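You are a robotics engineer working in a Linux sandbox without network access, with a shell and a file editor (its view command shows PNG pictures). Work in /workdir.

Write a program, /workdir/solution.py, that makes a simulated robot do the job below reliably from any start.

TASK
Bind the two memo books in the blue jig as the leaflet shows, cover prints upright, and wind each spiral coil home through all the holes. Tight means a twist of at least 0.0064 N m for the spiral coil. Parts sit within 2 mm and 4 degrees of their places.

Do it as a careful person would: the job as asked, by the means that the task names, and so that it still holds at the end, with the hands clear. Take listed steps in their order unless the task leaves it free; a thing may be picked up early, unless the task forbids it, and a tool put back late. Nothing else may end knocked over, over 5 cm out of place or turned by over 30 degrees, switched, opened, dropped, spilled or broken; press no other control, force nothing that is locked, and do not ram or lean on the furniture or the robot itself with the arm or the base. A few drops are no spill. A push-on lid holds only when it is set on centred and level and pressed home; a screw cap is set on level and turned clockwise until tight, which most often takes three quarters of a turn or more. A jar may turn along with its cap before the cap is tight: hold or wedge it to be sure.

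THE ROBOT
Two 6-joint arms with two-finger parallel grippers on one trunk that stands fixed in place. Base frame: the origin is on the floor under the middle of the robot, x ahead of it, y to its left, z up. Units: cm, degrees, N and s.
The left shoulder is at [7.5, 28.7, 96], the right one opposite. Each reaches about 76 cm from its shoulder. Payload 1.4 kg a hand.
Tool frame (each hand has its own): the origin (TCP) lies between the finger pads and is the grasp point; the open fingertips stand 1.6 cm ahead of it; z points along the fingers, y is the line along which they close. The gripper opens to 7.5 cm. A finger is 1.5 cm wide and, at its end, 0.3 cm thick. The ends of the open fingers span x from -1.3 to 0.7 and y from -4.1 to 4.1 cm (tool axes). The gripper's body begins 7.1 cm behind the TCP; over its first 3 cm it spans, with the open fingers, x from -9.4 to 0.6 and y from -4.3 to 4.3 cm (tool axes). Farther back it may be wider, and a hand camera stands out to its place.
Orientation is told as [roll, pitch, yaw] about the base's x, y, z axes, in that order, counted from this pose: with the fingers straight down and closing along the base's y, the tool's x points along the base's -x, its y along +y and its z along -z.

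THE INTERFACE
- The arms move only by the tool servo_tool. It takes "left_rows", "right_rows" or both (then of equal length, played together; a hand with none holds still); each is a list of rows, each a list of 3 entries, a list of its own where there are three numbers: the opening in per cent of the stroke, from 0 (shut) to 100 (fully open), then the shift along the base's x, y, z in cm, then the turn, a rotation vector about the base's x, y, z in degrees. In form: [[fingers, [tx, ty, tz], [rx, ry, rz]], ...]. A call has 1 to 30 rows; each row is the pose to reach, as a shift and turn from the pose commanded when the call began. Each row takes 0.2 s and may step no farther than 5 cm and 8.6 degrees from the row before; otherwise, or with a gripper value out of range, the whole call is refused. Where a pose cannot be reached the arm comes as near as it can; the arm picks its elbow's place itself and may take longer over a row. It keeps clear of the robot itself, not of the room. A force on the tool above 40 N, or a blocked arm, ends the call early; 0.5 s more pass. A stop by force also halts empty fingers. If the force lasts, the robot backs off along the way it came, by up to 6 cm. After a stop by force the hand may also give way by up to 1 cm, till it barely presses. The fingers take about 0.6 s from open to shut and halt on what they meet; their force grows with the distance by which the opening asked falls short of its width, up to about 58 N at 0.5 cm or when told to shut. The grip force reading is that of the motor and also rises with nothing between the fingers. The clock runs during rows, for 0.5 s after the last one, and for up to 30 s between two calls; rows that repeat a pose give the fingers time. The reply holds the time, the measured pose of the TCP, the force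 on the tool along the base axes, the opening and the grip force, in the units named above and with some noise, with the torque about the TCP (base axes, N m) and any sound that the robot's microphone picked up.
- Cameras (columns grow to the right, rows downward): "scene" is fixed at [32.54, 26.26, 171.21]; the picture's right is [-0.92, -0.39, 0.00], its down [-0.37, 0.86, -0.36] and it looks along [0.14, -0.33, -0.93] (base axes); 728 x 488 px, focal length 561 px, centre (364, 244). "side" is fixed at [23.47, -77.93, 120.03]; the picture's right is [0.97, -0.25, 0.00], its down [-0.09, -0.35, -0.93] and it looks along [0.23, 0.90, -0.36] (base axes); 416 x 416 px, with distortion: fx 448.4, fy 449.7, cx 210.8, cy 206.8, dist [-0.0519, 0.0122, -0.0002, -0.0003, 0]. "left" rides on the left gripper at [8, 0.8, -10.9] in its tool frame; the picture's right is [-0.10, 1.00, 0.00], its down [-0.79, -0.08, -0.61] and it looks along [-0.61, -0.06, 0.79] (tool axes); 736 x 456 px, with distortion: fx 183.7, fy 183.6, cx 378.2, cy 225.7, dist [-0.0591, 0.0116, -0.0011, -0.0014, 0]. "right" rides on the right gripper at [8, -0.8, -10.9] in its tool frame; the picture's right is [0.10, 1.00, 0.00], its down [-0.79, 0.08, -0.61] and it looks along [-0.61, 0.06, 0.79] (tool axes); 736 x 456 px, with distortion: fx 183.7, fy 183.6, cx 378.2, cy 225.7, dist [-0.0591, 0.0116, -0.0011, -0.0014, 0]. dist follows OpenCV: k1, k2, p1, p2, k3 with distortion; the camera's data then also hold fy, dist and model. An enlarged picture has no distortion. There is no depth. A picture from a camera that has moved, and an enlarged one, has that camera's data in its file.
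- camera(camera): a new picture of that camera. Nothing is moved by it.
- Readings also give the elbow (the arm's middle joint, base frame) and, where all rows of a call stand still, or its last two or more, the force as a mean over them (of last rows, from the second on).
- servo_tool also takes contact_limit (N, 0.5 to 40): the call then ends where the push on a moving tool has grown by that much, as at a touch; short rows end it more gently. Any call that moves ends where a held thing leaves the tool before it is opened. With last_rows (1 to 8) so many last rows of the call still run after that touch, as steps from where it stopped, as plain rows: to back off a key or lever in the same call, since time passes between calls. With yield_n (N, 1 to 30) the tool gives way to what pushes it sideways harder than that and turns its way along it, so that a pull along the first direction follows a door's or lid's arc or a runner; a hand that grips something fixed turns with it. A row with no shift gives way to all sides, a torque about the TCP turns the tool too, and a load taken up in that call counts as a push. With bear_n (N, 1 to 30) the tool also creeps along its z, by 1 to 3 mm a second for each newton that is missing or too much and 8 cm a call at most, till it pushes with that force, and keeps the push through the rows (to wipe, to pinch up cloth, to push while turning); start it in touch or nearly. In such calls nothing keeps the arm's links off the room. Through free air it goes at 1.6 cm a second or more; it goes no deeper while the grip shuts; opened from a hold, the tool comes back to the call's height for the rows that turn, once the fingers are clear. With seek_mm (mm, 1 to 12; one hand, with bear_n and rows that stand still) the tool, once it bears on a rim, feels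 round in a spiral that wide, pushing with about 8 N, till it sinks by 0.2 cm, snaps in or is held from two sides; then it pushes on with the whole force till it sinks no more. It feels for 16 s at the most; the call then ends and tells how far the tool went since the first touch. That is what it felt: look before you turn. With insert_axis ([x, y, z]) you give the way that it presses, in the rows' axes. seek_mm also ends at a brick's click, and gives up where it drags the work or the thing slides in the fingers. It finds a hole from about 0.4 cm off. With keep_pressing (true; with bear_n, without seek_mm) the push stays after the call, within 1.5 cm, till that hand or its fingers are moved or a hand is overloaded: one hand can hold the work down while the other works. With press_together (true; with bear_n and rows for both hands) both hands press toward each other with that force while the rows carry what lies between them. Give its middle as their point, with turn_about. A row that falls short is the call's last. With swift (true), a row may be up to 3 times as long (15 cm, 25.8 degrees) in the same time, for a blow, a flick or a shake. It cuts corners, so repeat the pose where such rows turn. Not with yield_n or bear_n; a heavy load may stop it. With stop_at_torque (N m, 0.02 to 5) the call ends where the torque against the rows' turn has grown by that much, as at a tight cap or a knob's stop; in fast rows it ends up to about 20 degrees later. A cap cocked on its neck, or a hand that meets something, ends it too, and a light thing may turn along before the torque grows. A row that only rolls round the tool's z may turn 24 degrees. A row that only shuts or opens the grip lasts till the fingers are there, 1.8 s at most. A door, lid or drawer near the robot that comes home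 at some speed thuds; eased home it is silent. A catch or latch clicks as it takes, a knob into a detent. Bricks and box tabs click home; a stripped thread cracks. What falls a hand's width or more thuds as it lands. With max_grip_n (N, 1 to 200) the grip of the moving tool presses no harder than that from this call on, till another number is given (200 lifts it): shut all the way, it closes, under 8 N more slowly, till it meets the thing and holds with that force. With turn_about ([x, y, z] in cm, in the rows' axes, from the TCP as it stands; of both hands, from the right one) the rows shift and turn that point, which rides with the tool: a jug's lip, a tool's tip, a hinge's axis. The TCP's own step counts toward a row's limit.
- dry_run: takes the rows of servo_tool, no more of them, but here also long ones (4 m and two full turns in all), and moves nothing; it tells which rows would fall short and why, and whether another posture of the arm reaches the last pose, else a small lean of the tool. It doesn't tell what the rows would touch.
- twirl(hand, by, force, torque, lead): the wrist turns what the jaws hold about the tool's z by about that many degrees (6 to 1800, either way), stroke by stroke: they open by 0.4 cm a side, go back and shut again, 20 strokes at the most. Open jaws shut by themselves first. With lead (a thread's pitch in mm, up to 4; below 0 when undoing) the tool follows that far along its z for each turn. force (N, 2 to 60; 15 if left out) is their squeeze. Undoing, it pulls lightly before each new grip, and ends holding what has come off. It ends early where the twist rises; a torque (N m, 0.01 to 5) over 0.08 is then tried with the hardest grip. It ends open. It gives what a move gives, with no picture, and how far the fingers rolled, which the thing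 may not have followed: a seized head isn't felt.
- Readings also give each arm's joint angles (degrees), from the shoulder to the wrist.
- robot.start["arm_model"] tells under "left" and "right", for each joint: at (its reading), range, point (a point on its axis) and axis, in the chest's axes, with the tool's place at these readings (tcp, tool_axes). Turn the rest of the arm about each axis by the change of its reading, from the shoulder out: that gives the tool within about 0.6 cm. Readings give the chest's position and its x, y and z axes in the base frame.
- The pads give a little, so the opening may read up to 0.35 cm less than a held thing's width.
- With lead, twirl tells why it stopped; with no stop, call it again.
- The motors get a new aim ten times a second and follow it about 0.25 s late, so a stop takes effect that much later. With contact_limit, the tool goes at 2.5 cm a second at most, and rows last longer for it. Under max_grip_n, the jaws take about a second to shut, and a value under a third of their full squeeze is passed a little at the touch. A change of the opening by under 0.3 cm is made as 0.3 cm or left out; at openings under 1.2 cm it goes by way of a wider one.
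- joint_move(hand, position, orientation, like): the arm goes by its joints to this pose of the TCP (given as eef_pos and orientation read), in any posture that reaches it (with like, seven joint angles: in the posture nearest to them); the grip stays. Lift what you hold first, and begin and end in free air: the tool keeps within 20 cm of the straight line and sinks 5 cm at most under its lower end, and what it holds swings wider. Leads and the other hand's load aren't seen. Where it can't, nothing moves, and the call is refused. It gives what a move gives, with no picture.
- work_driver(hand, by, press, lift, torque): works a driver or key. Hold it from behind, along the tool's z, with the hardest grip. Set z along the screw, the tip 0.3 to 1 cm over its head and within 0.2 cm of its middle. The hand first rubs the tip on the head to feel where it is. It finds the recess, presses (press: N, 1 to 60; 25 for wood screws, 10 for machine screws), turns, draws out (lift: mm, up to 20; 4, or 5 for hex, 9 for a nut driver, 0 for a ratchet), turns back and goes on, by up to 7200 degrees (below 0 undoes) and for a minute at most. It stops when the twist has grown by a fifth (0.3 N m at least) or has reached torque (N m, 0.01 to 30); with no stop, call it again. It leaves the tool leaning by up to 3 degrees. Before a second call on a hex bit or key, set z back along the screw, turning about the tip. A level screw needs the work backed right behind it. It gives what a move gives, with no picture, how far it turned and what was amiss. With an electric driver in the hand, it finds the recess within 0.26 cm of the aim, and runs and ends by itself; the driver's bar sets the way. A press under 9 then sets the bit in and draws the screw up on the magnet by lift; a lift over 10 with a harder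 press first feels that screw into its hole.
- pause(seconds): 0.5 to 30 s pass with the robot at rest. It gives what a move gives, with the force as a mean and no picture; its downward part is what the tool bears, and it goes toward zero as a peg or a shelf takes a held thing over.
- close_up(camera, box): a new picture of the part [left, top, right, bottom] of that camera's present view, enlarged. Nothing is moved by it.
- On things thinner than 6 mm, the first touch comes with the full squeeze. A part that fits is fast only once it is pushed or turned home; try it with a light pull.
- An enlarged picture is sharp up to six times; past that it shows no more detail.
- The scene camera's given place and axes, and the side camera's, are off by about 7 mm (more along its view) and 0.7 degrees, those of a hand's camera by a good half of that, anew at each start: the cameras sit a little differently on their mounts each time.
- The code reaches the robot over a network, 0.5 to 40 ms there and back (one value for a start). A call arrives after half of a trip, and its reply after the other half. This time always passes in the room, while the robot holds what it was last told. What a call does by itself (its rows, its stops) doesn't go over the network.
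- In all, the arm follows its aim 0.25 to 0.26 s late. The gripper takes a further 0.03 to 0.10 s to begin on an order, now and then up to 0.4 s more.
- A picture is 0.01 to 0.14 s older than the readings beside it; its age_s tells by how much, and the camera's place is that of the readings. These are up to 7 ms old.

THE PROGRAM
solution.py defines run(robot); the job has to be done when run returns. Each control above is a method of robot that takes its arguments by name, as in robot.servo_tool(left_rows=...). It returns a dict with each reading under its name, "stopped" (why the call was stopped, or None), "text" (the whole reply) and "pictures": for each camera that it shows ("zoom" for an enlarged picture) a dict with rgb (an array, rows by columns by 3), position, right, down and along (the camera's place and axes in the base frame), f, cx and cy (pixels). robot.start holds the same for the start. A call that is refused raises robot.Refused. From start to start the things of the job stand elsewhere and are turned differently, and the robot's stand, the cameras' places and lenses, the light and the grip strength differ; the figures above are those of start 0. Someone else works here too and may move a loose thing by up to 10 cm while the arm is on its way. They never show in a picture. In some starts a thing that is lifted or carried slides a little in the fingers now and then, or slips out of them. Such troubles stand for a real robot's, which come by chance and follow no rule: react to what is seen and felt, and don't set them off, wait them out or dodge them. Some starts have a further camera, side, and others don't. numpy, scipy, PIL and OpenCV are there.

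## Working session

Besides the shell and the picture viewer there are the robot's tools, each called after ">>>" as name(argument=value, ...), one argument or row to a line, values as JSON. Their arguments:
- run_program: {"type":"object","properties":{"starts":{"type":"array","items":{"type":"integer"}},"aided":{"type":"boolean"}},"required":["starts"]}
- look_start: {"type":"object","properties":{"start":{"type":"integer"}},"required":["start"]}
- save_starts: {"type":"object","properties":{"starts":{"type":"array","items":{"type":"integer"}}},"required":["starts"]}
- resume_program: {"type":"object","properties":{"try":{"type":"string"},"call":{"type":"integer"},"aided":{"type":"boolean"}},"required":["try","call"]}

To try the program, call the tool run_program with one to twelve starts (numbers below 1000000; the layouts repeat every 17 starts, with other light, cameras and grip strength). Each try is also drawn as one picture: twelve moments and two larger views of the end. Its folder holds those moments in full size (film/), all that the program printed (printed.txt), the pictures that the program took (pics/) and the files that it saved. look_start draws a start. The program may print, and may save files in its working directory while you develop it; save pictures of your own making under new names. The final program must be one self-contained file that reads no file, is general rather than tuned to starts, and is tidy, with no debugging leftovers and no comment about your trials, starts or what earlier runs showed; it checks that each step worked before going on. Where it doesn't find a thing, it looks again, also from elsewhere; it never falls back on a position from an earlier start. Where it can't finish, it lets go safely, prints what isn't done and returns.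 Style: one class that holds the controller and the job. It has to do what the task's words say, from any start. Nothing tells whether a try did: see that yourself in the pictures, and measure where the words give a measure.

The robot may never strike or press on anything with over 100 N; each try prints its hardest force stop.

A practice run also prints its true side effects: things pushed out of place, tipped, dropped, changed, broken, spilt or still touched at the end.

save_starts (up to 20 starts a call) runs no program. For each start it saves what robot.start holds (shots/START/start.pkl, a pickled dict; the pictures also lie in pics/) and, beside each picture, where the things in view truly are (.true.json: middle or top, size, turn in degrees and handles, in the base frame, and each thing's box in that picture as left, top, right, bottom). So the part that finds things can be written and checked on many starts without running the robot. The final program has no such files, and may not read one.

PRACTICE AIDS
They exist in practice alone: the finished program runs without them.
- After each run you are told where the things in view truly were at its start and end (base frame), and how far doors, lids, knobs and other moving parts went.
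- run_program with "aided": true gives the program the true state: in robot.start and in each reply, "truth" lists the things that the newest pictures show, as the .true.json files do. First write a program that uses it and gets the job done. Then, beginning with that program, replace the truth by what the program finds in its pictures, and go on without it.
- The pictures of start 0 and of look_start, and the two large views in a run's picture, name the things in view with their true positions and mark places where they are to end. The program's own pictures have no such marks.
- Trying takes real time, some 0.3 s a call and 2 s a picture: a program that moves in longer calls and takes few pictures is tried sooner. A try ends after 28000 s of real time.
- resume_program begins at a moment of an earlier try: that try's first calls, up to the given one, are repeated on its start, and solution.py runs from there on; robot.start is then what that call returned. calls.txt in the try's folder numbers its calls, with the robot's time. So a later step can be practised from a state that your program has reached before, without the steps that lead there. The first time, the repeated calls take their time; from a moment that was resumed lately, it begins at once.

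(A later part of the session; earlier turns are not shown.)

```bash
cd /workdir; sed -n 1,520p tools/bind.py
```

```text
from base import *

SIDES = ("left", "right")
TABLE_TOP = 74.0
OUTWARD = {"left": 1, "right": -1}
OTHER = {"left": "right", "right": "left"}
DOWN = np.diag([-1.0, 1, -1])
DEAD_BAND = np.array([0.32, 0.03, 0.78, 0.77, 0.68, 0.6])    # degrees; the shoulder's is per cm of the hand's reach
PLAY = np.array([0.185, 0.06, 0, 0.06, 0.07, 0.07])          # how far a link may trail its motor
SAG = np.array([0, -0.16, -0.2, 0, 0, 0])
WANDER = 0.45
SHEET_NAMES = ("back board", "squared block", "ruled block", "cover")
HOME = 7.1
LENS = np.array([8, 0, -10.9])
FURNITURE = solid([(corners, ANY) for corners in (                                  # in the jig's axes
    box((-60, 40), (-70, 70), (-9, 0)),                                             # table
    [(x, y, z) for y in (-35, 35) for x, z in ((4.5, 0), (24, 27), (40, 0))],       # leaflet
    box((-29, -22.5), (36, 41), (0, 90)), box((-90, -23), (36, 80), (0, 33)), box((-90, -23), (41, 80), (0, 90)))], 99)


def leaning(heading, pitch):
    """Tool axes with the fingers turned from straight down toward a heading."""
    return turn(Z * heading) @ turn(-Y * pitch) @ DOWN


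def viewpoint(point, target, below=14, heading=None):
    """The pose at a point from which a hand's camera sees a target, so many degrees clear of the fingers."""
    way, pitch = target - point, 0
    heading = np.degrees(np.arctan2(way[1], way[0])) if heading is None else heading
    for _ in range(4):
        ray = (target - carry(pose(point, leaning(heading, pitch)), LENS)) @ turn(Z * heading)
        pitch = max(0, np.degrees(np.arctan2(ray[0], -ray[2])) + below - 33)
    return pose(point, leaning(heading, pitch))


def blend(A, B, count):
    step = gap(A, B)
    return [A @ nudge(step * (k + 1) / count) for k in range(count)]


def shifted(T, shift):
    return pose(shift) @ T


class Binder:
    def __init__(self, robot):
        self.robot, self.now = robot, dict(robot.start)
        self.arms, self.things, self.slots = {}, {}, {}
        self.x, self.cov = np.zeros(0), np.zeros((0, 0))
        self.laid = dict.fromkeys(SIDES, 0)
        self.pegged, self.doubted = [-4, 4], set()
        for side in SIDES:
            lens = view_of(robot.start["pictures"][side])
            arm = self.arms[side] = Record(chain=chain_of(robot.start, side), way=np.zeros(6), stuck=np.zeros(6), read=None,
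                                           opening=7.5, lens=lens, mount=inverse(self.reading(side)) @ lens.place, table=None)
            arm.links = arm.seen = arm.aim = self.motors(side)
            self.unknown(side, [2] * 5 + [4] + [WANDER] * 6 + [0.4] * 3)
            self.unknown(side + " mount", [0.3] * 6)

    # ------------------------------------------------------------ what is believed

    def unknown(self, name, spread):
        if name not in self.slots:
            self.slots[name] = slice(len(self.x), len(self.x) + len(spread))
            self.x, self.cov = np.pad(self.x, (0, len(spread))), np.pad(self.cov, (0, len(spread)))
        s = self.slots[name]
        self.x[s] = self.cov[s] = self.cov[:, s] = 0
        self.loosen(name, spread)

    def loosen(self, name, spread):
        self.cov[self.slots[name], self.slots[name]] += np.diag(np.square(spread))

    def expect(self, name, body, place, spread, holder=None, **notes):
        self.things[name] = Record(body=body, place=place, holder=holder, **notes)
        self.unknown(name, spread)

    def where(self, name, x=None):
        x = self.x if x is None else x
        thing = self.things[name]
        place = thing.place @ nudge(x[self.slots[name]])
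        if thing.holder is None:
            return place
        return (self.tool if thing.holder in SIDES else self.where)(thing.holder, x) @ place

    def reading(self, side):
        angles = Rotation.from_euler("xyz", self.now[side + "_orientation"], degrees=True)
        return pose(self.now[side + "_eef_pos"], angles.as_matrix() @ DOWN)

    def motors(self, side):
        """The motors' angles, refined from the tool's pose, which reads finer than they do."""
        arm, read = self.arms[side], (*self.now[side + "_eef_pos"], *self.now[side + "_orientation"])
        if arm.read != read:
            rough = np.array(self.now[side + "_joint angles"])[arm.chain.used]
            arm.read, arm.motors = read, solve(arm.chain, self.reading(side), rough, -3)[0]
        return arm.motors

    def joints(self, side):
        arm, motors = self.arms[side], self.motors(side)
        arm.links = np.clip(arm.links, motors - PLAY, motors + PLAY)
        return arm.links

    def kept(self, side, q):
        """How much of the arm's local error, as last seen, still holds at q."""
        return np.exp(-np.sum((q - self.arms[side].seen) ** 2) / 55 ** 2)

    def true_chain(self, side, q, x=None):
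        chain, e = self.arms[side].chain, (self.x if x is None else x)[self.slots[side]]
        return Record(at=chain.at - e[:6] - self.kept(side, q) * e[6:12], points=chain.points + e[12:],
                      tool=shifted(chain.tool, e[12:]), axes=chain.axes, limits=chain.limits)

    def tool(self, side, x=None, q=None):
        q = self.joints(side) if q is None else q
        return forward(self.true_chain(side, q, x), q)[0]

    def camera(self, side, x=None):
        x = self.x if x is None else x
        return self.tool(side, x) @ self.arms[side].mount @ nudge(x[self.slots[side + " mount"]])

    def age(self, side):
        arm, q = self.arms[side], self.joints(side)
        if np.abs(q - arm.seen).max() > 0.15:
            kept, s = self.kept(side, q), slice(self.slots[side].start + 6, self.slots[side].start + 12)
            self.x[s] *= kept
            self.cov[s] *= kept
            self.cov[:, s] *= kept
            self.cov[s, s] += np.eye(6) * (WANDER ** 2 * (1 - kept ** 2) + 0.06 ** 2)
            arm.seen = q

    # ------------------------------------------------------------ seeing

    def call(self, name, **arguments):
        reply = getattr(self.robot, name)(**arguments)
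        self.now.update(reply)
        return reply

    def picture(self, side, points=None, border=2.0):
        """A picture by a hand's camera, enlarged to these points of the room if any are given."""
        arm = self.arms[side]
        if points is None:
            view = view_of(self.call("camera", camera=side)["pictures"][side])
        else:
            seen = carry(inverse(self.camera(side)), points)
            seen = seen[seen[:, 2] > np.maximum(2, 0.4 * np.abs(seen[:, :2]).max(1))]
            if not len(seen):
                return self.picture(side)
            pixels, rim = project(arm.lens, seen), border * arm.lens.f / seen[:, 2:]
            low = np.clip((pixels - rim).min(0), 0, arm.lens.size - 60)
            high = np.clip((pixels + rim).max(0), low + 60, arm.lens.size)
            view = view_of(self.call("close_up", camera=side, box=[*map(float, low), *map(float, high)])["pictures"]["zoom"])
        if arm.table is None:
            ground = np.array([(x, y, TABLE_TOP) for x in np.arange(32, 56, 0.7) for y in np.arange(-20, 30, 0.7)])
            arm.table = table_chroma(view, carry(inverse(view.place), ground))
        view.table, view.side = arm.table, side
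        for each in SIDES:
            self.age(each)
        return view

    def trough(self, side, x=None):
        return self.where("jig", x) @ station(1 if side == "left" else 0)

    def seat(self, side, layer):
        return self.trough(side) @ pose((-sum(THICK[:layer]) - THICK[layer] / 2, 6.4, 0))

    def scenery(self, without=()):
        """The bodies on the table and the hands, with their poses."""
        found = {name: (thing.body, self.where(name)) for name, thing in self.things.items()}
        for side in SIDES:
            found[side + " hand"] = (solid(hand_parts(self.now[side + "_opening"]), 99), self.tool(side))
            if self.laid[side]:
                stack = box((-sum(THICK[:self.laid[side]]), 0), (0, 12.75), (0, 7.6))
                found[side + " sheet"] = (solid([(stack, sheet_tint(side, self.laid[side] - 1))], 99), self.trough(side))
        return [item for name, item in found.items() if name not in without]

    def weigh(self, view, body, place, others, least=0.3, near=None):
        """Fit a body to a picture, starting from its believed pose, and take the result into the belief.

        Gives the share of its edges that were found, or 0 where the fit is no good."""
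        def seen(x):
            return inverse(self.camera(view.side, x)) @ place(x)
        T0, C = seen(self.x), inverse(self.camera(view.side))
        pivot = pose(body.point.mean(0) * (1 - (body.wire > 0) * (X + Y)))
        H = slopes(lambda x: gap(T0 @ pivot, seen(x) @ pivot), self.x)[1]
        rough = np.diag(np.square([0.015] * 3 + [0.1] * 3))
        spread = H @ self.cov @ H.T + rough
        search = 1.5 * spread + 4 * rough
        if near is not None:
            search = np.linalg.inv(np.linalg.inv(search) + np.diag(1 / np.square(near)))
        self.search = search
        hiding = [(other, C @ at, 0.25) for other, at in others]
        sight = view, body, lambda v: T0 @ pivot @ nudge(v) @ inverse(pivot), lambda v: hiding
        v, G, share = settle([sight], np.zeros(6), search)
        for other, lead in ((search / 12, 0.08), (search + np.diag(np.square([0.4] * 3 + [1] * 3)), 0.15)):
            if share < 0.66 and near is None and not body.wire:
                fit = settle([sight], np.zeros(6), other)
                if fit[2] > max(share + lead, 0.55):
                    self.note("second fit", lead, share, fit[2], fit[0])
                    (v, G, share), search = fit, other
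        if v @ np.linalg.solve(spread + 4 * rough, v) > 25 and share > 0.66:
            self.loosen(view.side, [0] * 6 + [0.5] * 6 + [0] * 3)
            spread = H @ self.cov @ H.T + rough
        pull = (G + np.linalg.inv(search)) @ v
        mix = np.linalg.inv(np.eye(6) + G @ spread)
        surprise = float(v @ np.linalg.solve(spread + 4 * rough, v))
        good = share >= least and surprise < 60
        self.note_fit(view, body, T0, T0 @ pivot @ nudge(v) @ inverse(pivot), hiding, v, G, share, surprise, good)
        if good:
            gain = self.cov @ H.T @ mix
            self.x = self.x + gain @ pull
            self.cov = self.cov - gain @ G @ H @ self.cov
            self.cov = (self.cov + self.cov.T) / 2
        return share * good

    def note_fit(self, *a):
        pass

    def spot(self, view, name, **options):
        return self.weigh(view, self.things[name].body, lambda x: self.where(name, x), self.scenery([name]), **options)

    def look(self, side, *names, border=2.5, **options):
        """Measure these things with a hand's camera; tells whether all of them were found."""
        points = np.vstack([carry(self.where(name), self.things[name].body.point[::5]) for name in names])
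        view = self.picture(side, points, border)
        return all([self.spot(view, name, **options) for name in names])

    def look_at_fingers(self, side):
        fingers = solid(finger_parts(self.now[side + "_opening"], 2), 0.07)
        up = fingers.point[:, 2]
        fingers = thinned(fingers, (up > -3.2) & ((np.abs(fingers.along[:, 2]) > 0.3) | (up > 1.5)))
        view = self.picture(side, carry(self.tool(side), fingers.point), 1.2)
        return self.weigh(view, fingers, lambda x: self.tool(side, x), [])

    def discover(self, view, name, body, xs, ys, yaws):
        """Search a picture for a thing on the table, and measure it."""
        camera, before = self.camera(view.side), self.things.pop(name, None)
        level = self.where("jig")[2, 3] if "jig" in self.things else TABLE_TOP
        hand = inverse(camera) @ self.tool(view.side)
        covers = [carry(hand, corners) for corners, _ in finger_parts(self.now[view.side + "_opening"])]
        covers += [carry(inverse(camera) @ self.where(known), thing.body.corners)
                   for known, thing in self.things.items() if known not in self.doubted]
        for score, x, y, yaw in seek(view, camera, body, level, xs, ys, yaws, covers):
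            self.note("seek", name, score, x, y, yaw)
            if score > 0.42:
                self.expect(name, body, pose((x, y, level), turn(Z * yaw)), [3, 3, 0.15, 0.1, 0.1, 2 if name == "jig" else 8])
                if self.look(view.side, name, border=2, least=0.35, near=[1, 1, 1, 4, 4, 6]):
                    return True
                del self.things[name]
        if before:
            self.expect(name, before.body, before.place, [0] * 6)
        return False

    # ------------------------------------------------------------ moving

    def angles(self, side, goal, q=None, margin=2.0):
        """The joint readings at which the tool truly has a pose, and by how much they miss it."""
        q = self.joints(side) if q is None else q
        for _ in range(2):
            q, miss = solve(self.true_chain(side, q), goal, q, margin)
        return q, miss

    def drive(self, side, path, slack=False):
        """Play joint angles as rows, with each joint led by its dead band; with slack, the others rest."""
        arm, first = self.arms[side], self.joints(side)
        aims, turned = [arm.aim], first
        for q in path:
            moved = np.abs(q - turned) > (0.01 if slack else 0.2)
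            way = np.where(moved, np.sign(q - turned), 0 if slack else arm.way)
            arm.way, arm.links = way, np.where(way != arm.way, turned, arm.links)
            T, points, _ = forward(arm.chain, q)
            band = PLAY + DEAD_BAND * [1, np.hypot(*(carry(T, -11 * Z) - points[1])[:2]), 1, 1, 1, 1]
            band += slack * 0.17 * np.clip(arm.stuck * arm.way, 0, 4)
            turned, aim = np.where(moved, q, turned), q + SAG + arm.way * band
            step = gap(forward(arm.chain, aims[-1])[0], forward(arm.chain, aim)[0])
            count = int(1 + max(np.linalg.norm(step[:3]) / 4.2, np.linalg.norm(step[3:]) / 7.5))
            aims += list(np.linspace(aims[-1], aim, count + 1)[1:])
        aims += aims[-1:] * 2
        for k in range(0, len(aims) - 1, 30):
            origin, *part = [forward(arm.chain, aim)[0] for aim in aims[k:k + 31]]
            rows = [[arm.opening / 0.075, (T[:3, 3] - origin[:3, 3]).tolist(),
                     turn_vector(T[:3, :3] @ origin[:3, :3].T).tolist()] for T in part]
            if not self.servo(side, rows):
                raise RuntimeError("a move of the %s arm was cut short (%s)" % (side, self.now["stopped"] or "out of reach"))
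        short = (self.joints(side) - first) * arm.way < 0.3 * np.abs(path[-1] - first)
        arm.aim, arm.stuck = aims[-1], slack * short * arm.way * (1 + np.maximum(0, arm.stuck * arm.way))

    def servo(self, side, rows, **options):
        """Play rows; where they are cut short, the pose that was reached becomes the commanded one."""
        reply = self.call("servo_tool", **{side + "_rows": rows}, **options)
        short = SIDES if reply["stopped"] else [side] * ("out of reach" in reply["text"])
        for each in short:
            self.arms[each].aim, self.arms[each].way = self.motors(each) + SAG, np.zeros(6)
        if short and not reply["stopped"]:
            self.call("joint_move", hand=side, position=list(self.now[side + "_eef_pos"]),
                      orientation=list(self.now[side + "_orientation"]), like=list(self.now[side + "_joint angles"]))
        return not short

    def grip(self, side, opening, force=200):
        arm = self.arms[side]
        arm.opening = min(opening, 7.5)
        self.servo(side, [[arm.opening / 0.075, [0, 0, 0], [0, 0, 0]]] * 2, max_grip_n=force)
        return self.now[side + "_opening"]

    def trace(self, side, poses, q=None, margin=2.0):
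        """Joint angles along a list of poses, and the worst miss."""
        path, worst = [], 0
        for T in poses:
            q, miss = self.angles(side, T, q, margin)
            path.append(q)
            worst = max(worst, miss)
        return path, worst

    def line(self, side, *goals, step=0.8):
        poses = [self.tool(side)]
        for goal in goals:
            way = gap(poses[-1], goal)
            poses += blend(poses[-1], goal, int(1 + max(np.linalg.norm(way[:3]), np.linalg.norm(way[3:]) / 4) / step))
        path, miss = self.trace(side, poses[1:])
        if miss > 2.5:
            raise RuntimeError("a move is out of the %s arm's reach" % side)
        self.drive(side, path)

    def home_in(self, side, goal, point=(0, 0, 0), within=0.15, tries=5):
        """Correct the arm until a point of the tool is where the goal puts it."""
        arm = self.arms[side]
        for _ in range(tries):
            miss = gap(self.tool(side) @ pose(point), goal @ pose(point))
            if np.linalg.norm(miss[:3]) < within and np.linalg.norm(miss[3:]) < 1:
                return True
            q, wanted = self.joints(side), self.angles(side, goal)[0]
            _, points, axes = forward(arm.chain, q)
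            lever = np.maximum(8, np.linalg.norm(np.cross(axes, carry(goal, point) - points), axis=1))
            error = np.abs(np.radians(wanted - q)) * lever
            self.drive(side, [np.where(error >= min(error.max(), within / 2), wanted, q)], slack=True)
        return False

    def obstacles(self, side, without=()):
        """What a hand has to keep clear of: bodies with their poses."""
        found = self.scenery([side + " hand", side + " load", *without])
        found.append((solid([(box((-30, 18), (-60, 60), (60, 93)), ANY)], 99), np.eye(4)))
        if OTHER[side] + " hand" not in without:
            joints, link = self.links(OTHER[side], self.joints(OTHER[side])), box(*[(-4, 4)] * 3)
            found.append((solid([(np.vstack([link + a, link + b]), ANY) for a, b in zip(joints, joints[1:])], 99), np.eye(4)))
        if "jig" in self.things:
            found.append((FURNITURE, self.where("jig")))
        if "peg board" in self.things and "coils" not in without:
            found += [(solid([(post(0.95, 0, 11), ANY)], 99), self.where("peg board") @ pose(Y * y)) for y in self.pegged]
        return found

    def outline(self, side, opening=None, slip=2):
        """Points on a hand and on what it holds, also where that may slip to, in the tool's axes."""
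        opening = self.now[side + "_opening"] if opening is None else opening
        lens = carry(self.arms[side].mount, box((-1.5, 1.5), (-1.5, 1.5), (-1.5, 1.5)))
        hand = solid(hand_parts(opening) + [(lens, ANY)], 0.5)
        points = [hand.point, hand.corners, np.linspace((0, 0, -11), LENS, 8)]
        if side + " load" in self.things:
            held = inverse(self.tool(side)) @ self.where(side + " load")
            points += [carry(held, self.things[side + " load"].body.point[::3] - down * Z) for down in (0, slip)]
        return np.vstack(points)

    @staticmethod
    def room_left(points, poses, obstacles):
        """About the least distance of moving points from the obstacles."""
        points, least = np.vstack([carry(T, points) for T in poses]), np.inf
        for body, place in obstacles:
            local = carry(inverse(place), points)
            least = min([least] + [(local @ p[:, :3].T + p[:, 3]).max(1).min() for p in body.planes])
        return least

    def links(self, side, q):
        """The elbow and the joints of the wrist."""
        return forward(self.true_chain(side, q), q)[1][2:]

    def arm_room(self, side, path, obstacles):
        """About the least distance of a moving forearm and wrist from the obstacles."""
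        joints = np.array([self.links(side, q) for q in path])
        points = np.vstack([*np.linspace(joints[:, 0], joints[:, 1], 9), joints[:, 2], joints[:, 3]])
        return self.room_left(points, [np.eye(4)], obstacles) - 4.6

    def hardship(self, side, opening, without=()):
        """A function that tells how badly a list of poses lacks room or reach."""
        points, obstacles = self.outline(side, opening), self.obstacles(side, without)

        def lack(poses, room=1.8):
            path, miss = self.trace(side, poses, self.arms[side].chain.at, 3)
            return 3 * max(0, room - min(self.room_left(points, poses, obstacles), self.arm_room(side, path, obstacles))) + 5 * miss
        return lack

    def travel(self, side, goal):
        """Go to a pose through free air, over whatever stands in the way."""
        q0, points, obstacles = self.joints(side), self.outline(side), self.obstacles(side)
        q1, miss = self.angles(side, goal, self.arms[side].chain.at)
        if miss > 1:
            raise RuntimeError("a pose is out of the %s arm's reach" % side)
        ends = [self.tool(side), self.tool(side, q=q1)]
        need = min(2.15, self.room_left(points, ends, obstacles), self.arm_room(side, [q0, q1], obstacles)) - 0.15
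        best = None
        for up0, up1 in sorted(((a, b) for a in (0, 4, 8, 13) for b in (0, 4, 8, 13)), key=sum):
            stops = [q0] + [self.angles(side, shifted(T, (-0.3 * up, 0, up)), q)[0]
                            for T, q, up in zip(ends, (q0, q1), (up0, up1)) if up] + [q1]
            path = [q for a, b in zip(stops, stops[1:]) for q in np.linspace(a, b, 2 + int(np.linalg.norm(b - a) / 4.5))[1:]]
            room = min(self.room_left(points, [self.tool(side, q=q) for q in path], obstacles),
                       self.arm_room(side, path, obstacles))
            if best is None or room > best[0]:
                best = room, path
            if room >= need:
                break
        self.note("travel", side, "room", best[0], "need", need, up0, up1, "q", q1)
        if best[0] < min(need, 0.3):
            raise RuntimeError("no free way for the %s arm" % side)
        self.drive(side, best[1])

    def note(self, *a):
        pass

    def waiting_place(self, side):
        if "jig" not in self.things:
            return np.array([35, 13 * OUTWARD[side], TABLE_TOP + 28])
        x, y, z = self.where("jig")[:3, 3]
        return np.array([max(x - 22, 32), y + 16 * OUTWARD[side], z + 27])

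    def stand_by(self, side):
        """Wait out of the other hand's way, with a view of the jig."""
        point = self.waiting_place(side)
        target = carry(self.where("jig"), (0, -2 * OUTWARD[side], 4)) if "jig" in self.things else point + (20, 0, -28)
        self.travel(side, viewpoint(point, target))

    def make_way(self, side):
        """Wait well aside, so that the other hand can reach across."""
        x, y, z = self.waiting_place(side)
        self.travel(side, pose((min(x, 34), OUTWARD[side] * max(22, OUTWARD[side] * y), z), leaning(-10 * OUTWARD[side], 25)))

    # ------------------------------------------------------------ finding things

    def find(self, name, sides, body, xs, ys, yaws):
        """Search a part of the table for a thing, from one place after another."""
        middle = np.array([np.mean(xs), np.mean(ys), TABLE_TOP])
        for forth, aside, up in ((-2, 0, 0), (3, -5, -4), (-2, 6, 4), (6, 3, 0)):
            for side in sides:
                point = self.waiting_place(side) + (forth, aside * OUTWARD[side], up)
                hardship = self.hardship(side, None)
                options = [(inward / 50, viewpoint(point, middle, heading=-inward * OUTWARD[side])) for inward in (0, 20, 40, 60)]
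                place = cheapest(options, lambda T: hardship([T]))[1]
                if self.angles(side, place, self.arms[side].chain.at)[1] > 1:
                    continue
                self.travel(side, place)
                view = self.picture(side)
                if "jig" in self.things:
                    self.spot(view, "jig")
                found = self.discover(view, name, body, xs, ys, yaws)
                self.stand_by(side)
                if found:
                    return self.doubted.discard(name)
        raise RuntimeError("the %s isn't to be found" % name)

    def find_rack(self, side):
        x, y, _ = self.where("jig")[:3, 3]
        ys = y + np.sort(np.array([4, 40]) * OUTWARD[side])
        self.find(side + " rack", [side], rack(side, self.laid[side]), (x - 31, x + 6), ys, np.arange(-63, 64, 9))

    def find_board(self):
        x, y, _ = self.where("jig")[:3, 3]
        self.find("peg board", SIDES, peg_board(), (x - 31, x - 3), (y - 22, y + 22), np.arange(-63, 64, 9))

    def survey(self):
        """Find the jig, and learn from it and from the fingers how the arms and cameras truly stand."""
        for side in sorted(SIDES, key=lambda side: OUTWARD[side] * self.tool(side)[1, 3]):
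            self.stand_by(side)
            self.picture(side)
            self.look_at_fingers(side)
        self.find("jig", SIDES, jig(), (35, 75), (-20, 30), (-6, 0, 6))
        for side in SIDES:
            out = OUTWARD[side]
            self.spot(self.picture(side), "jig")
            self.travel(side, pose(self.where("jig")[:3, 3] + (-9, 9 * out, 20), turn(-Y * 20) @ leaning(-90 * out, 30)))
            self.look(side, "jig", border=5)
            self.grip(side, 2.4)
            self.look_at_fingers(side)
            self.find_rack(side)
        self.find_board()

    def confirm(self, side, name, *more, **options):
        """Measure a loose thing that a hand has come to; it has to be where it was."""
        if not self.look(side, name, *more, least=0.45, **options):
            self.doubted.add(name)
            raise RuntimeError("the %s isn't as it was" % name)

    def check_load(self, side):
        """Make sure that a hand still holds its load, and measure how that now lies in the fingers."""
        load = side + " load"
        for eye in (OTHER[side], OTHER[side], OTHER[side], side):
            if self.now[side + "_opening"] < self.things[load].width:
                break
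            self.loosen(load, np.minimum(self.things[load].slides, [0.1] * 3 + [1] * 3))
            view = self.picture(eye, carry(self.where(load), self.things[load].body.corners), 4)
            self.spot(view, "jig")
            before = self.x.copy(), self.cov.copy()
            firm = self.spot(view, load, least=0.42, near=[1, 1, 1, 5, 5, 5])
            if firm > 0.85:
                return
            after, (self.x, self.cov) = (self.x, self.cov), before
            self.loosen(load, self.things[load].slides)
            if self.spot(view, load, least=max(0.76, firm + 0.12) if firm else 0.55):
                return
            if firm:
                self.x, self.cov = after
                return
        raise RuntimeError("the %s hand's load isn't to be seen" % side)

    # ------------------------------------------------------------ the sheets

    def plan_sheet(self, side, layer):
        """The grasp (in the sheet's axes) and the tilt over the jig that suit both the rack and the jig."""
        out, sheet = OUTWARD[side], self.where(side + " rack") @ slot(layer)
        near_rack = self.hardship(side, 2.4, [side + " rack", OTHER[side] + " hand"])
        near_jig = self.hardship(side, 2.4, ["jig", side + " sheet", OTHER[side] + " hand"])

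        def grasp(lean, along, height, slant=0):
            return pose((0, along * out, height), turn(-Y * slant) @ leaning(-90 * out, lean))

        def at_rack(lean, along, height, slant):
            return near_rack([sheet @ grasp(lean, along, up, slant) for up in (height, 9, 12)])
```

```bash
cd /workdir; sed -n 521,1060p tools/bind.py
```

```text
        def at_jig(lean, along, height, tilt):
            T = self.seat(side, layer) @ pose(axes=turn(Y * (tilt - LEAN))) @ grasp(lean, along, height)
            return near_jig([T, shifted(T, (1.5, 0, 4)), shifted(T, (3.5, 0, 1.5))])

        def both_places(*hold):
            found[hold] = (cheapest([(slant ** 2 / 15, *hold, slant) for slant in (0, 3, 5, 7)], at_rack),
                           cheapest([(abs(tilt + 14) / 8, *hold, tilt) for tilt in (-14, -10, -18, -22, -26)], at_jig))
            return found[hold][0][0] + found[hold][1][0]

        found = {}
        cost, *hold = cheapest([(abs(lean - 28) / 25 + abs(along - 1) / 5 + (height - 5) / 1.5, lean, along, height)
                                for lean in (45, 36, 28, 20, 10, 0, -12) for along in (-3, -1, 1, 3) for height in (5, 6.5)], both_places)
        slant, tilt = (option[-1] for option in found[tuple(hold)])
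        self.note("plan", side, layer, cost, hold, slant, tilt)
        return grasp(*hold, slant), tilt

    def fetch_sheet(self, side, layer):
        name = side + " rack"
        if name in self.doubted:
            self.find_rack(side)
        grasp, tilt = self.plan_sheet(side, layer)
        self.grip(side, 2.4)

        def goal(height=grasp[2, 3]):
            return shifted(self.where(name) @ slot(layer) @ grasp, (height - grasp[2, 3]) * Z)

        self.travel(side, goal(12))
        self.loosen(name, [0.2, 0.2, 0, 0, 0, 1])
        self.confirm(side, name)
        self.line(side, goal(10.2), step=0.5)
        self.confirm(side, name)
        self.home_in(side, goal(9.9), within=0.4, tries=3)
        self.line(side, goal(8.6), step=0.4)
        self.note("astride", gap(goal(8.6), self.tool(side)))
        if abs(gap(goal(8.6), self.tool(side))[1]) > 0.9:
            raise RuntimeError("the %s hand isn't astride its sheet" % side)
        self.line(side, goal(), step=0.5)
        self.home_in(side, goal(), within=0.2, tries=3)
        held = inverse(self.tool(side)) @ self.where(name) @ slot(layer)
        self.mark("closing", side)
        width = self.grip(side, 0, 25)
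        self.note("width", width, "held", gap(inverse(grasp), held))
        least = THICK[layer] - 0.175
        if not least < width < THICK[layer] + 0.15:
            self.doubted.add(name)
            raise RuntimeError("the %s hand has missed its sheet" % side)
        normal, along = Y * np.sign(held[1, 0]), unit(held[:3, 1] * (1, 0, 1))
        held = pose(held[:3, 3] * (1, 0, 1), np.c_[normal, along, np.cross(normal, along)])
        self.expect(side + " load", solid(sheet_parts(side, layer), 0.09, True), held, [0.05, 0.15, 0.15, 1, 0.7, 0.7], side,
                    width=least, slides=[0.02, 0.6, 0.6, 5, 0.2, 0.2], source=(name, slot(layer)), tilt=tilt, touching=False)
        self.things[name].body = rack(side, layer + 1)
        self.line(side, shifted(self.tool(side), 5.5 * Z), step=0.6)
        self.mark("lifted", side)

    def mark(self, *a):
        pass

    def fingertip(self, side, layer, axes, offset, front, along, up):
        """The tool's pose with the fingers' ends, offset toward the jig's back, at a point before a sheet's seat."""
        point = carry(self.seat(side, layer), (-front, along, up))
        return pose(point - axes @ (Y * OUTWARD[side] * offset + 1.6 * Z), axes)

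    def set_sheet(self, side, layer):
        """Lower the held sheet into the trough, leaning forward, slide it to the end stop and tip it back."""
        load, thick = side + " load", THICK[layer]
        tilt = self.things[load].tilt

        def goal(front, up, along=0.0):
            """The tool's pose with the sheet's rear lower edge so far from its seat."""
            edge = self.seat(side, layer) @ pose((thick / 2 - front, along, up), turn(Y * (tilt - LEAN))) @ pose(-X * thick / 2)
            return edge @ inverse(self.where(load)) @ self.tool(side)

        slant = np.radians(LEAN - tilt)
        free = 1.24 - sum(THICK[:layer]) - thick / np.cos(slant)
        floor = max(thick * np.sin(slant), 0.64 - free / np.tan(slant))
        along = 0.05
        for limit in (0.15, 0.19, 0.23, 0.27):
            self.travel(side, goal(2.5, 6.3))
            self.look(side, "jig")
            self.loosen(load, [0, 0.5, 1, 2, 0, 0])
            self.check_load(side)
            self.line(side, goal(0.7, 3.6, along))
            self.check_load(side)
            self.look(side, "jig", load)
            self.mark("over", side)
            self.home_in(side, goal(0.35, 3.3, along), point=(inverse(self.tool(side)) @ self.where(load))[:3, 3])
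            self.line(side, goal(0, 2.8, along), goal(-0.15, 1.6, along), goal(-0.15, floor + 0.1, along),
                      goal(-0.15, floor - 0.05, along - 0.7), step=0.27)
            self.note("felt", gap(self.seat(side, layer), self.where(load)))
            self.look(side, "jig", load)
            self.check_load(side)
            _, off, up, askew, *_ = gap(self.seat(side, layer), self.where(load))
            self.note("down", gap(self.seat(side, layer), self.where(load)), "floor", floor, "along", along)
            self.mark("try", side)
            if up < floor + 0.6 and abs(askew) < 3.5 and abs(off) < limit:
                break
            along = np.clip(along - np.clip(0.5 * off, -0.15, 0.15), -0.2, 0.35)
            self.line(side, shifted(self.tool(side), 3.5 * Z))
        else:
            raise RuntimeError("a sheet doesn't go down between the stops of the %s trough" % side)
        self.line(side, goal(-0.15, floor - 0.15, off - 0.15), step=0.3)
        self.mark("down", side)
        axes = self.tool(side)[:3, :3]
        along = (inverse(self.seat(side, layer)) @ self.tool(side) @ pose(1.6 * Z))[1, 3]
        self.grip(side, 1.25)
        del self.things[load]
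        self.laid[side] = layer + 1
        arc = [(thick / 2 + r * np.sin(a), r * np.cos(a))
               for a, r in zip(np.linspace(slant, np.arcsin((1.4 - thick) / 6.7), 4)[1:], (6.2, 6.5, 6.7))]
        self.line(side, *[self.fingertip(side, layer, axes, -0.62, front, along, up)
                          for front, up in arc + [(0.9 - thick / 2, 7.8), (1.5, 9.3)]], step=0.5)
        self.mark("laid", side)

    def press_sheet(self, side, layer):
        """Press a sheet flat against the back wall with the shut fingers."""
        hardship, face = self.hardship(side, 0, ["jig", side + " sheet", OTHER[side] + " hand"]), THICK[layer] / 2 - 0.3

        def at(front, up, tilt, lean, along):
            axes = turn(-Y * tilt) @ leaning(-90 * OUTWARD[side], lean)
            return self.fingertip(side, layer, axes, 0.3, front, along * OUTWARD[side], up)

        cost, *slant = cheapest([(abs(tilt - 14) / 12 + abs(lean - 28) / 25 + abs(along) / 3, tilt, lean, along)
                                 for tilt in (8, 14, 22, 30, 38) for lean in (5, 16, 28, 38) for along in (-1.5, 0, 1.5)],
                                lambda *slant: hardship([at(2.2, 9, *slant), at(1.1, 3.4, *slant), at(face, 2.9, *slant)]))
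        self.note("plan press", cost, slant)
        self.grip(side, 0, 25)
        self.travel(side, at(2.2, 9, *slant))
        self.look(side, "jig")
        self.line(side, at(1.1, 3.4, *slant), step=1)
        self.line(side, at(face, 3.2, *slant), at(face, 2.9, *slant), step=0.3)
        self.line(side, at(1.3, 3.4, *slant), at(2.2, 9.5, *slant), step=1)
        self.mark("pressed", side)

    def tap_sheet(self, book, along, high):
        """Push a book's front sheet down, with the flank of the shut fingers across its upper edge."""
        layer, flank = self.laid[book] - 1, np.array([-1.15, 0, 1.05])
        hardship = {side: self.hardship(side, 0, ["jig", "left sheet", "right sheet", OTHER[side] + " hand"]) for side in SIDES}

        def path(axes):
            points = [(-THICK[layer] / 2, along, 7.6 + up) for up in (high + 2.6, high + 0.3, -0.5, 0.5, 2.8)]
            return [pose(point - axes @ flank, axes) for point in carry(self.seat(book, layer), points)]

        cost, side, axes = cheapest([((56 - lean) / 10 + abs(heading) / 40, side, leaning(heading, lean))
                                     for side in SIDES for lean in (44, 50, 56) for heading in (-30, -15, 0, 15, 30)],
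                                    lambda side, axes: hardship[side](path(axes), 1.2))
        self.note("touch", cost, side, along, high)
        self.make_way(OTHER[side])
        self.grip(side, 0, 25)
        self.travel(side, path(axes)[0])
        self.look(side, "jig")
        self.home_in(side, shifted(path(axes)[0], -0.5 * Z), flank)
        self.line(side, *path(axes)[1:], step=0.3)
        self.stand_by(side)
        self.stand_by(OTHER[side])

    def sheet_error(self, side, book):
        """How far the front sheet of a book is from its seat: along the trough, and upward at its two ends."""
        name, layer = book + " sheet", self.laid[book] - 1
        seat = inverse(self.where("jig")) @ self.seat(book, layer) @ pose((-0.04, -0.03, 0.04), turn(Y * 0.6))
        view = self.picture(side, carry(self.trough(book), box((-2, 1), (-2, 15), (-2, 10))), 1)
        self.spot(view, "jig")
        self.expect(name, solid(sheet_parts(book, layer), 0.06, True), seat, [0.06, 0.5, 0.4, 3, 0.7, 0.3], "jig")
        if not self.spot(view, name, least=0.5):
            return None
        ends = carry(inverse(self.where("jig") @ seat) @ self.where(name), [(0, -6.35, 0), (0, 6.35, 0)])
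        return ends[:, 1].mean(), *ends[:, 2]

    def lay(self, side, layer):
        """Bring a sheet from its rack to its seat."""
        def seated(error, limit):
            return error and -0.22 < error[0] < limit + 0.04 and -0.3 < min(error[1:]) and max(error[1:]) < limit

        if self.laid[side] == layer:
            if side + " load" not in self.things:
                self.fetch_sheet(side, layer)
            self.set_sheet(side, layer)
        self.press_sheet(side, layer)
        for limit in (0.2, 0.22, 0.24, 0.26):
            self.stand_by(side)
            error = self.sheet_error(side, side)
            self.note("error", side, layer, np.array(error or 9.))
            if not seated(error, limit):
                self.watch(side, carry(self.seat(side, layer), 4 * Z), 36)
                error = self.sheet_error(side, side) or error or self.sheet_error(OTHER[side], side)
                self.note("error", side, layer, np.array(error or 9.))
            if seated(error, limit):
                return
            if error is None:
                break
            _, low, high = error
            if limit < max(low, high) < 1.4:
                self.tap_sheet(side, 3 * np.clip((high - low) / max(low, high), -1, 1), max(low, high))
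            self.press_sheet(side, layer)
        raise RuntimeError("a sheet of the %s book isn't in its seat" % side)

    # ------------------------------------------------------------ the coils

    def plan_coil(self, book, peg):
        """The hand, its grasp on the coil and its heading over the book that suit both the peg and the book."""
        foot, mouth = self.where("peg board") @ pose((0, peg, 1.2)), self.where(book + " sheet") @ pose(MOUTH)
        others = [y for y in self.pegged if y != peg]
        self.pegged, both = others, self.pegged
        hardship = {side: self.hardship(side, 3.6, [OTHER[side] + " hand"]) for side in SIDES}
        self.pegged = both

        def grasp(lean, height, heading):
            return pose(height * Z, leaning(heading, lean)) @ pose(-0.3 * Z)

        def at_peg(side, lean, height, heading):
            T = pose(foot[:3, 3]) @ grasp(lean, height, heading)
            return hardship[side]([T, T @ pose(-4 * Z), shifted(T, 5 * Z)], 1.3)

        def at_book(side, lean, height, heading):
            return hardship[side]([mouth @ pose(up * Z) @ grasp(lean, height, heading) for up in (-0.3, 3)], 1.2)

        def both_places(*hold):
            headings = [(abs(heading) / 90, *hold, heading) for heading in range(-90, 91, 15)]
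            found[hold] = cheapest(headings, at_peg), cheapest([(2 * c, *rest) for c, *rest in headings], at_book)
            return found[hold][0][0] + found[hold][1][0]

        found = {}
        cost, *hold = cheapest([((side != book) / 2 + (lean - 40) / 25 + (height - 3.2) / 2, side, lean, height)
                                for side in SIDES for lean in (40, 50, 60, 68) for height in (3.2, 4.4, 6)], both_places)
        pick, enter = (option[-1] for option in found[tuple(hold)])
        self.note("plan coil", cost, hold, pick, enter)
        return hold[0], inverse(foot) @ pose(foot[:3, 3]) @ grasp(*hold[1:], pick), enter

    def find_ends(self, view, name, low, high):
        """Find where a coil begins on its screw line, between two heights."""
        heights, count = np.arange(low, high + WIRE_LENGTH, PITCH / 40), round(WIRE_LENGTH / PITCH * 40)
        C = inverse(self.camera(view.side))
        others = [(body, C @ at, 0.08) for body, at in self.scenery([name])]
        evidence = wire_evidence(view, C @ self.where(name), heights, others)
        score = np.convolve(evidence, np.ones(count), "valid")
        best = np.flatnonzero(score > score.max() - 1)
        self.note_ends(view, C @ self.where(name), heights, others, evidence, heights[best], score.max())
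        self.things[name].body = coil(np.clip(self.things[name].body.foot, *heights[best[[0, -1]]] - 0.08))
        return self.things[name].body.foot

    def sight_coil(self, side, watcher):
        """Measure the coil in a hand, which may have slid down in the fingers; gives where it begins."""
        load = side + " load"
        view = self.picture(watcher, carry(self.foot(load), box((-1, 1), (-1, 1), (-4, 10))), 1)
        self.spot(view, load)
        return self.find_ends(view, load, self.things[load].body.foot - 4, self.things[load].body.foot + 0.5)

    def foot(self, name):
        return self.where(name) @ pose(self.things[name].body.foot * Z)

    def fetch_coil(self, book):
        if "peg board" in self.doubted:
            self.find_board()
        peg = max(self.pegged, key=lambda y: OUTWARD[book] * self.where("peg board")[1, 1] * y)
        side, grasp, heading = self.plan_coil(book, peg)
        foot = pose((0, peg, 1.2))

        def goal():
            return pose(self.foot("coil")[:3, 3], self.where("peg board")[:3, :3]) @ grasp

        self.make_way(OTHER[side])
        self.grip(side, 3.6)
        self.travel(side, shifted(self.where("peg board") @ foot @ grasp @ pose(-4.5 * Z), 3 * Z))
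        self.loosen("peg board", [0.5, 0.5, 0, 0, 0, 2])
        self.confirm(side, "peg board")
        self.expect("coil", coil(), foot, [0.12, 0.12, 0.3, 1, 1, 0.01], "peg board")
        self.confirm(side, "peg board", "coil", border=1.5)
        self.things["coil"].body = body = coil(0.2 - self.x[self.slots["coil"]][2])
        self.line(side, goal() @ pose(-3 * Z))
        self.confirm(side, "peg board", "coil", border=1.5)
        self.line(side, goal(), step=0.5)
        self.look(side, "coil", border=1.5)
        self.home_in(side, goal())
        held = inverse(self.tool(side)) @ self.where("coil")
        del self.things["coil"]
        width = self.grip(side, 0, 20)
        self.note("width", width, "foot", body.foot)
        if abs(width - 1.72) > 0.25:
            self.doubted.add("peg board")
            raise RuntimeError("the %s hand has missed its coil" % side)
        self.pegged.remove(peg)
        self.expect(side + " load", body, held, [0.15, 0.15, 0.1, 1.5, 1.5, 0.01], side,
                    width=1.3, slides=[0.1, 0.1, 0.1, 1, 1, 0], source=("peg board", foot), heading=heading, touching=False)
        self.line(side, shifted(self.tool(side), 5 * Z), step=0.5)
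        slid = body.foot - self.sight_coil(side, side)
        self.note("slid", slid)
        if slid > 0.7:
            self.line(side, shifted(self.tool(side), slid * Z), step=0.5)
        self.mark("picked", side)

    def watch(self, side, target, aside=72):
        """Put a hand where its camera sees a point of the jig from the hand's own side."""
        hardship = self.hardship(side, None)

        def place(angle, away, up):
            return viewpoint(target + turn(Z * OUTWARD[side] * -angle) @ (-away * X) + up * Z, target, 22)

        cost, *best = cheapest([(abs(angle - aside) / 30 + (away - 12) / 8 + (up - 8) / 8, angle, away, up) for angle in (72, 60, 48, 36)
                                for away in (12, 16, 21) for up in (8, 12, 17)], lambda *a: hardship([place(*a)], 4))
        self.note("watch", cost, best)
        self.travel(side, place(*best))

    def mouth(self, book):
        return self.where(book + " sheet") @ pose(MOUTH)

    def enter_coil(self, book, side):
        """Rake the held coil over the book's edge until it has caught in the top hole."""
        load, cover = side + " load", book + " sheet"

        def held():
            return inverse(self.tool(side)) @ self.foot(load)

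        def tip():
            return (inverse(self.mouth(book)) @ self.foot(load))[:3, 3]

        def over(*point):
            spin = self.things[load].heading - np.degrees(np.arctan2(held()[2, 1], held()[2, 0]))
            return self.mouth(book) @ pose(point, turn(Z * spin)) @ inverse(held())

        def rake(depth):
            """Draw the tip to and fro along the edge, a little farther back each time, until it sinks."""
            self.line(side, over(-0.35, -0.3, 0.5), step=0.3)
            self.home_in(side, over(-0.35, -0.3, 0.4), point=held()[:3, 3], tries=2)
            self.line(side, over(-0.35, -0.3, depth), step=0.15)
            ends, highest = {-1: -0.55, 1: 0.55}, -np.inf
            self.probe(side, book, depth, tip())
            for k, x in enumerate(np.arange(-0.35, 0.45, 0.06)):
                way = (-1) ** k
                self.drive(side, self.trace(side, [over(x, y, depth) for y in np.linspace(ends[-way], ends[way], 11)[1:]])[0])
                self.probe(side, book, ends[way], tip())
                ends[way] = way * np.clip(way * ends[way] + 0.7 * (0.28 - way * tip()[1]), 0.3, 1.1)
                if way < 0:
                    if tip()[2] < max(depth + 0.1, highest - 0.13):
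                        break
                    highest = max(highest, tip()[2])

        def lift():
            x, y, up = tip()
            for _ in range(3):
                if tip()[2] < max(up + 0.75, 0.4):
                    self.line(side, over(x, y, max(up + 0.9, 0.55, tip()[2] + 0.3)), step=0.2)

        def cover_lifted(slid=0.6):
            near = self.picture(side, carry(self.mouth(book), box((-1, 1), (-4, 1), (-3, 3 + tip()[2]))), 0.3)
            starts = np.linspace((-0.1, 2.5, 6), (-0.1, 5, 6), 15)
            edge = 6 + reach_of_colour(near, inverse(self.camera(side)) @ self.where(cover), starts, Z)
            self.note("edge", edge, tip())
            if edge - 7.6 > max(0.3, tip()[2] - 0.2) and self.things[load].touching:
                return True
            self.spot(near, cover), self.spot(near, load)
            self.find_ends(near, load, self.things[load].body.foot - slid, self.things[load].body.foot + slid)
            far = self.picture(OTHER[side], carry(self.mouth(book), box((-1, 1), (-5, 1), (-3, 3))), 0.5)
            self.spot(far, cover), self.spot(far, load)
            return False

        if not self.things[load].touching:
            self.make_way(OTHER[side])
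            self.travel(side, over(0, 0, 3.8))
            self.watch(OTHER[side], self.mouth(book)[:3, 3])
            self.look(OTHER[side], "jig", cover)
            self.check_load(side)
            for each in SIDES:
                self.look(each, cover, load)
            self.sight_coil(side, side)
            self.line(side, over(0, 0, 1.8), step=0.5)
            cover_lifted(1.6)
            self.line(side, over(-0.2, -0.25, 0.8), step=0.5)
            cover_lifted()
            self.mark("hover", side)
        depth = -0.3
        for _ in range(4):
            if not self.things[load].touching:
                self.things[load].touching = True
                rake(depth)
                depth = max(-0.6, depth - (0.2 if tip()[2] < depth + 0.1 else 0.04))
            sunk = tip()
            lift()
            self.loosen(load, [0.05, 0.05, 0.05, 0.5, 0.5, 0])
            if cover_lifted():
                self.line(side, over(*sunk), over(*sunk - 0.25 * Z), step=0.2)
                body = self.things[load].body
                place = pose(MOUTH) @ pose((-0.33 - body.foot) * Z, (inverse(self.mouth(book)) @ self.where(load))[:3, :3])
                self.things.pop(load)
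                self.expect(book + " coil", body, place, [0.1, 0.1, 0.3, 1, 1, 0.01], cover)
                self.grip(side, 4)
                self.line(side, self.tool(side) @ pose(-3.5 * Z))
                self.mark("caught", side)
                return
            self.things[load].touching = False
        raise RuntimeError("the coil doesn't catch in the %s book" % book)

    def wind_coil(self, book):
        """Roll the coil down with one finger, then twist it tight."""
        name, cover = book + " coil", book + " sheet"

        def finger(lean, heading, along, off, up):
            """The tool's pose by the lowest corner of its left finger, which is so far off the coil's left side."""
            corner = pose(axes=turn(Z * heading)) @ pose((along, 0.88 + off, up), leaning(0, lean))
            return self.mouth(book) @ corner @ pose((-0.49, -2, -1.6))

        def penalty(side, *slant):
            return hardship[side]([finger(*slant, *at) for at in ((-3, 0.6, 3), (0, 0, 1.4), (3, 0, 0.8))]
                                  + [finger(slant[0], slant[1] + swing, 1.5, 1.1, 0.9) for swing in (-15, 15)], 1.2)

        def depth():
            """How far the coil's tip is down from the top of the book."""
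            view = self.picture(side, carry(self.mouth(book), box((-1, 1), (-5, 1), (-8, 10))), 0.5)
            self.loosen(cover, [0.03, 0.05, 0.03, 0.1, 0.3, 0.1])
            self.spot(view, "jig"), self.spot(view, cover), self.spot(view, name)
            top = (inverse(self.where(name)) @ self.mouth(book))[2, 3]
            return top - self.find_ends(view, name, top - 8, top + 1)

        def twist():
            """Turn the coil in a grip so light that the fingers slide once it is tight."""
            astride = finger(slant[0], slant[1] + 15, 1.5, 1.12, 0.9)
            self.line(side, astride)
            self.look(side, cover, name, border=0.5)
            self.home_in(side, finger(slant[0], slant[1] + 15, 1.5, 1.12, 0.9), tries=3)
            if abs(self.grip(side, 0, 3) - 1.72) > 0.25:
                raise RuntimeError("the %s hand has missed the coil in the book" % side)
            hold = inverse(self.mouth(book)) @ self.tool(side)
            self.line(side, *[self.mouth(book) @ pose(-Z * swing / 200, turn(-Z * swing)) @ hold for swing in (10, 20, 30)], step=0.5)
            self.probe2(side, book, 0)
            self.grip(side, 4)

        def stroke(count, press):
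            rub = [(0, 0.5, 1.45), (0, -press, 1.4), (2.9, -press, 0.7), (2.9, 0.6, 0.8), (-0.3, 0.6, 1.55)]
            self.line(side, *[finger(*slant, *at) for at in rub * count], step=0.4)

        hardship = {side: self.hardship(side, 4, [cover, name, OTHER[side] + " hand"]) for side in SIDES}
        cost, side, *slant = cheapest([((side != book) / 2 + (lean - 60) / 10 + abs(heading - 34) / 30, side, lean, heading)
                                       for side in SIDES for lean in (60, 66, 72) for heading in range(2, 43, 8)], penalty)
        self.note("plan wind", cost, side, slant)
        self.make_way(OTHER[side])
        self.grip(side, 4)
        self.travel(side, finger(*slant, -3, 0.6, 3))
        self.look(side, "jig", cover)
        self.line(side, finger(*slant, -0.3, 0.6, 1.55))
        down, press = depth(), 0.55
        while down < HOME - 0.25:
            self.probe2(side, book, down)
            if press > 1.35:
                raise RuntimeError("the coil of the %s book doesn't turn" % book)
            count, before = int(np.clip((HOME + 0.4 - down) / 0.35, 1, 4)), down
            stroke(count, press)
            down = depth()
            press += 0.15 * (down < before + 0.2 * count)
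        stroke(2, press)
        self.mark("wound", side)
        twist()
        twist()
        self.line(side, finger(*slant, -0.3, 0.6, 1.55))
        down = depth()
        self.probe2(side, book, down)
        self.line(side, finger(*slant, -3, 0.6, 3))
        self.mark("tight", side)
        if down < HOME - 0.25:
            raise RuntimeError("the coil of the %s book isn't home" % book)

    def bind(self, book):
        """Bring a coil from its peg into a book, and wind it home."""
        if book + " coil" not in self.things:
            if not self.loaded():
                self.fetch_coil(book)
            self.enter_coil(book, self.loaded()[0])
        self.wind_coil(book)
        for side in SIDES:
            self.stand_by(side)

    # ------------------------------------------------------------ the job

    def loaded(self):
        return [side for side in SIDES if side + " load" in self.things]

    def withdraw(self):
        """After a setback, take the hands away from the work and see what they still hold."""
        self.things.pop("coil", None)
        for side in SIDES:
            load = self.things.get(side + " load")
            if load and self.grip(side, 0, 25) < load.width:
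                self.doubted.add(load.source[0])
                self.pegged += [load.source[1][1, 3]] if load.body.wire else []
                del self.things[side + " load"]
            elif load and load.touching:
                return
            if side not in self.loaded():
                self.grip(side, max(2.4, self.now[side + "_opening"]))
            if self.tool(side)[2, 3] < TABLE_TOP + 20:
                self.line(side, shifted(self.tool(side), 5 * Z) @ pose(-2 * Z * (side not in self.loaded())))
            self.stand_by(side)

    def let_go(self, side):
        """Set a load back where it came from, unless it rests on its book, and open the hand."""
        load = self.things[side + " load"]
        name, place = load.source

        def goal(up):
            T = self.where(name) @ place @ pose((up - getattr(load.body, "foot", 0)) * Z)
            return T @ inverse(self.where(side + " load")) @ self.tool(side)

        if not load.touching:
            self.travel(side, goal(4.5))
            self.loosen(name, [0.5, 0.5, 0, 0, 0, 2])
            self.look(side, name, side + " load")
            self.home_in(side, goal(4 if load.body.wire else 2.5), within=0.1)
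            self.line(side, goal(0), step=0.4)
        self.grip(side, 3.6 if load.body.wire else 2.4)
        del self.things[side + " load"]

    def persist(self, step, *arguments):
        for left in (3, 2, 1, 0):
            try:
                return step(*arguments)
            except (RuntimeError, self.robot.Refused) as trouble:
                self.note("TROUBLE", trouble)
                if not left:
                    raise
                print("Setback: %s." % trouble)
                self.withdraw()

    def work(self):
        steps = [("finding the jig and the parts", self.survey)]
        steps += [("laying the %s of the %s book" % (name, side), self.lay, side, layer)
                  for layer, name in enumerate(SHEET_NAMES) for side in SIDES]
        steps += [("binding the %s book" % book, self.bind, book) for book in SIDES]
        try:
            while steps:
                self.mark("step", steps[0][0])
                self.persist(*steps[0][1:])
                steps.pop(0)
            print("Both books are bound.")
        except (RuntimeError, self.robot.Refused) as trouble:
            print("Stopped: %s. Not done: %s." % (trouble, "; ".join(step[0] for step in steps)))
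            for step, *arguments in [(self.withdraw,), *[(self.let_go, side) for side in self.loaded()], (self.withdraw,)]:
                try:
                    step(*arguments)
                except (RuntimeError, KeyError, self.robot.Refused) as trouble:
                    print("Clearing the hands was cut short: %s." % trouble)
```

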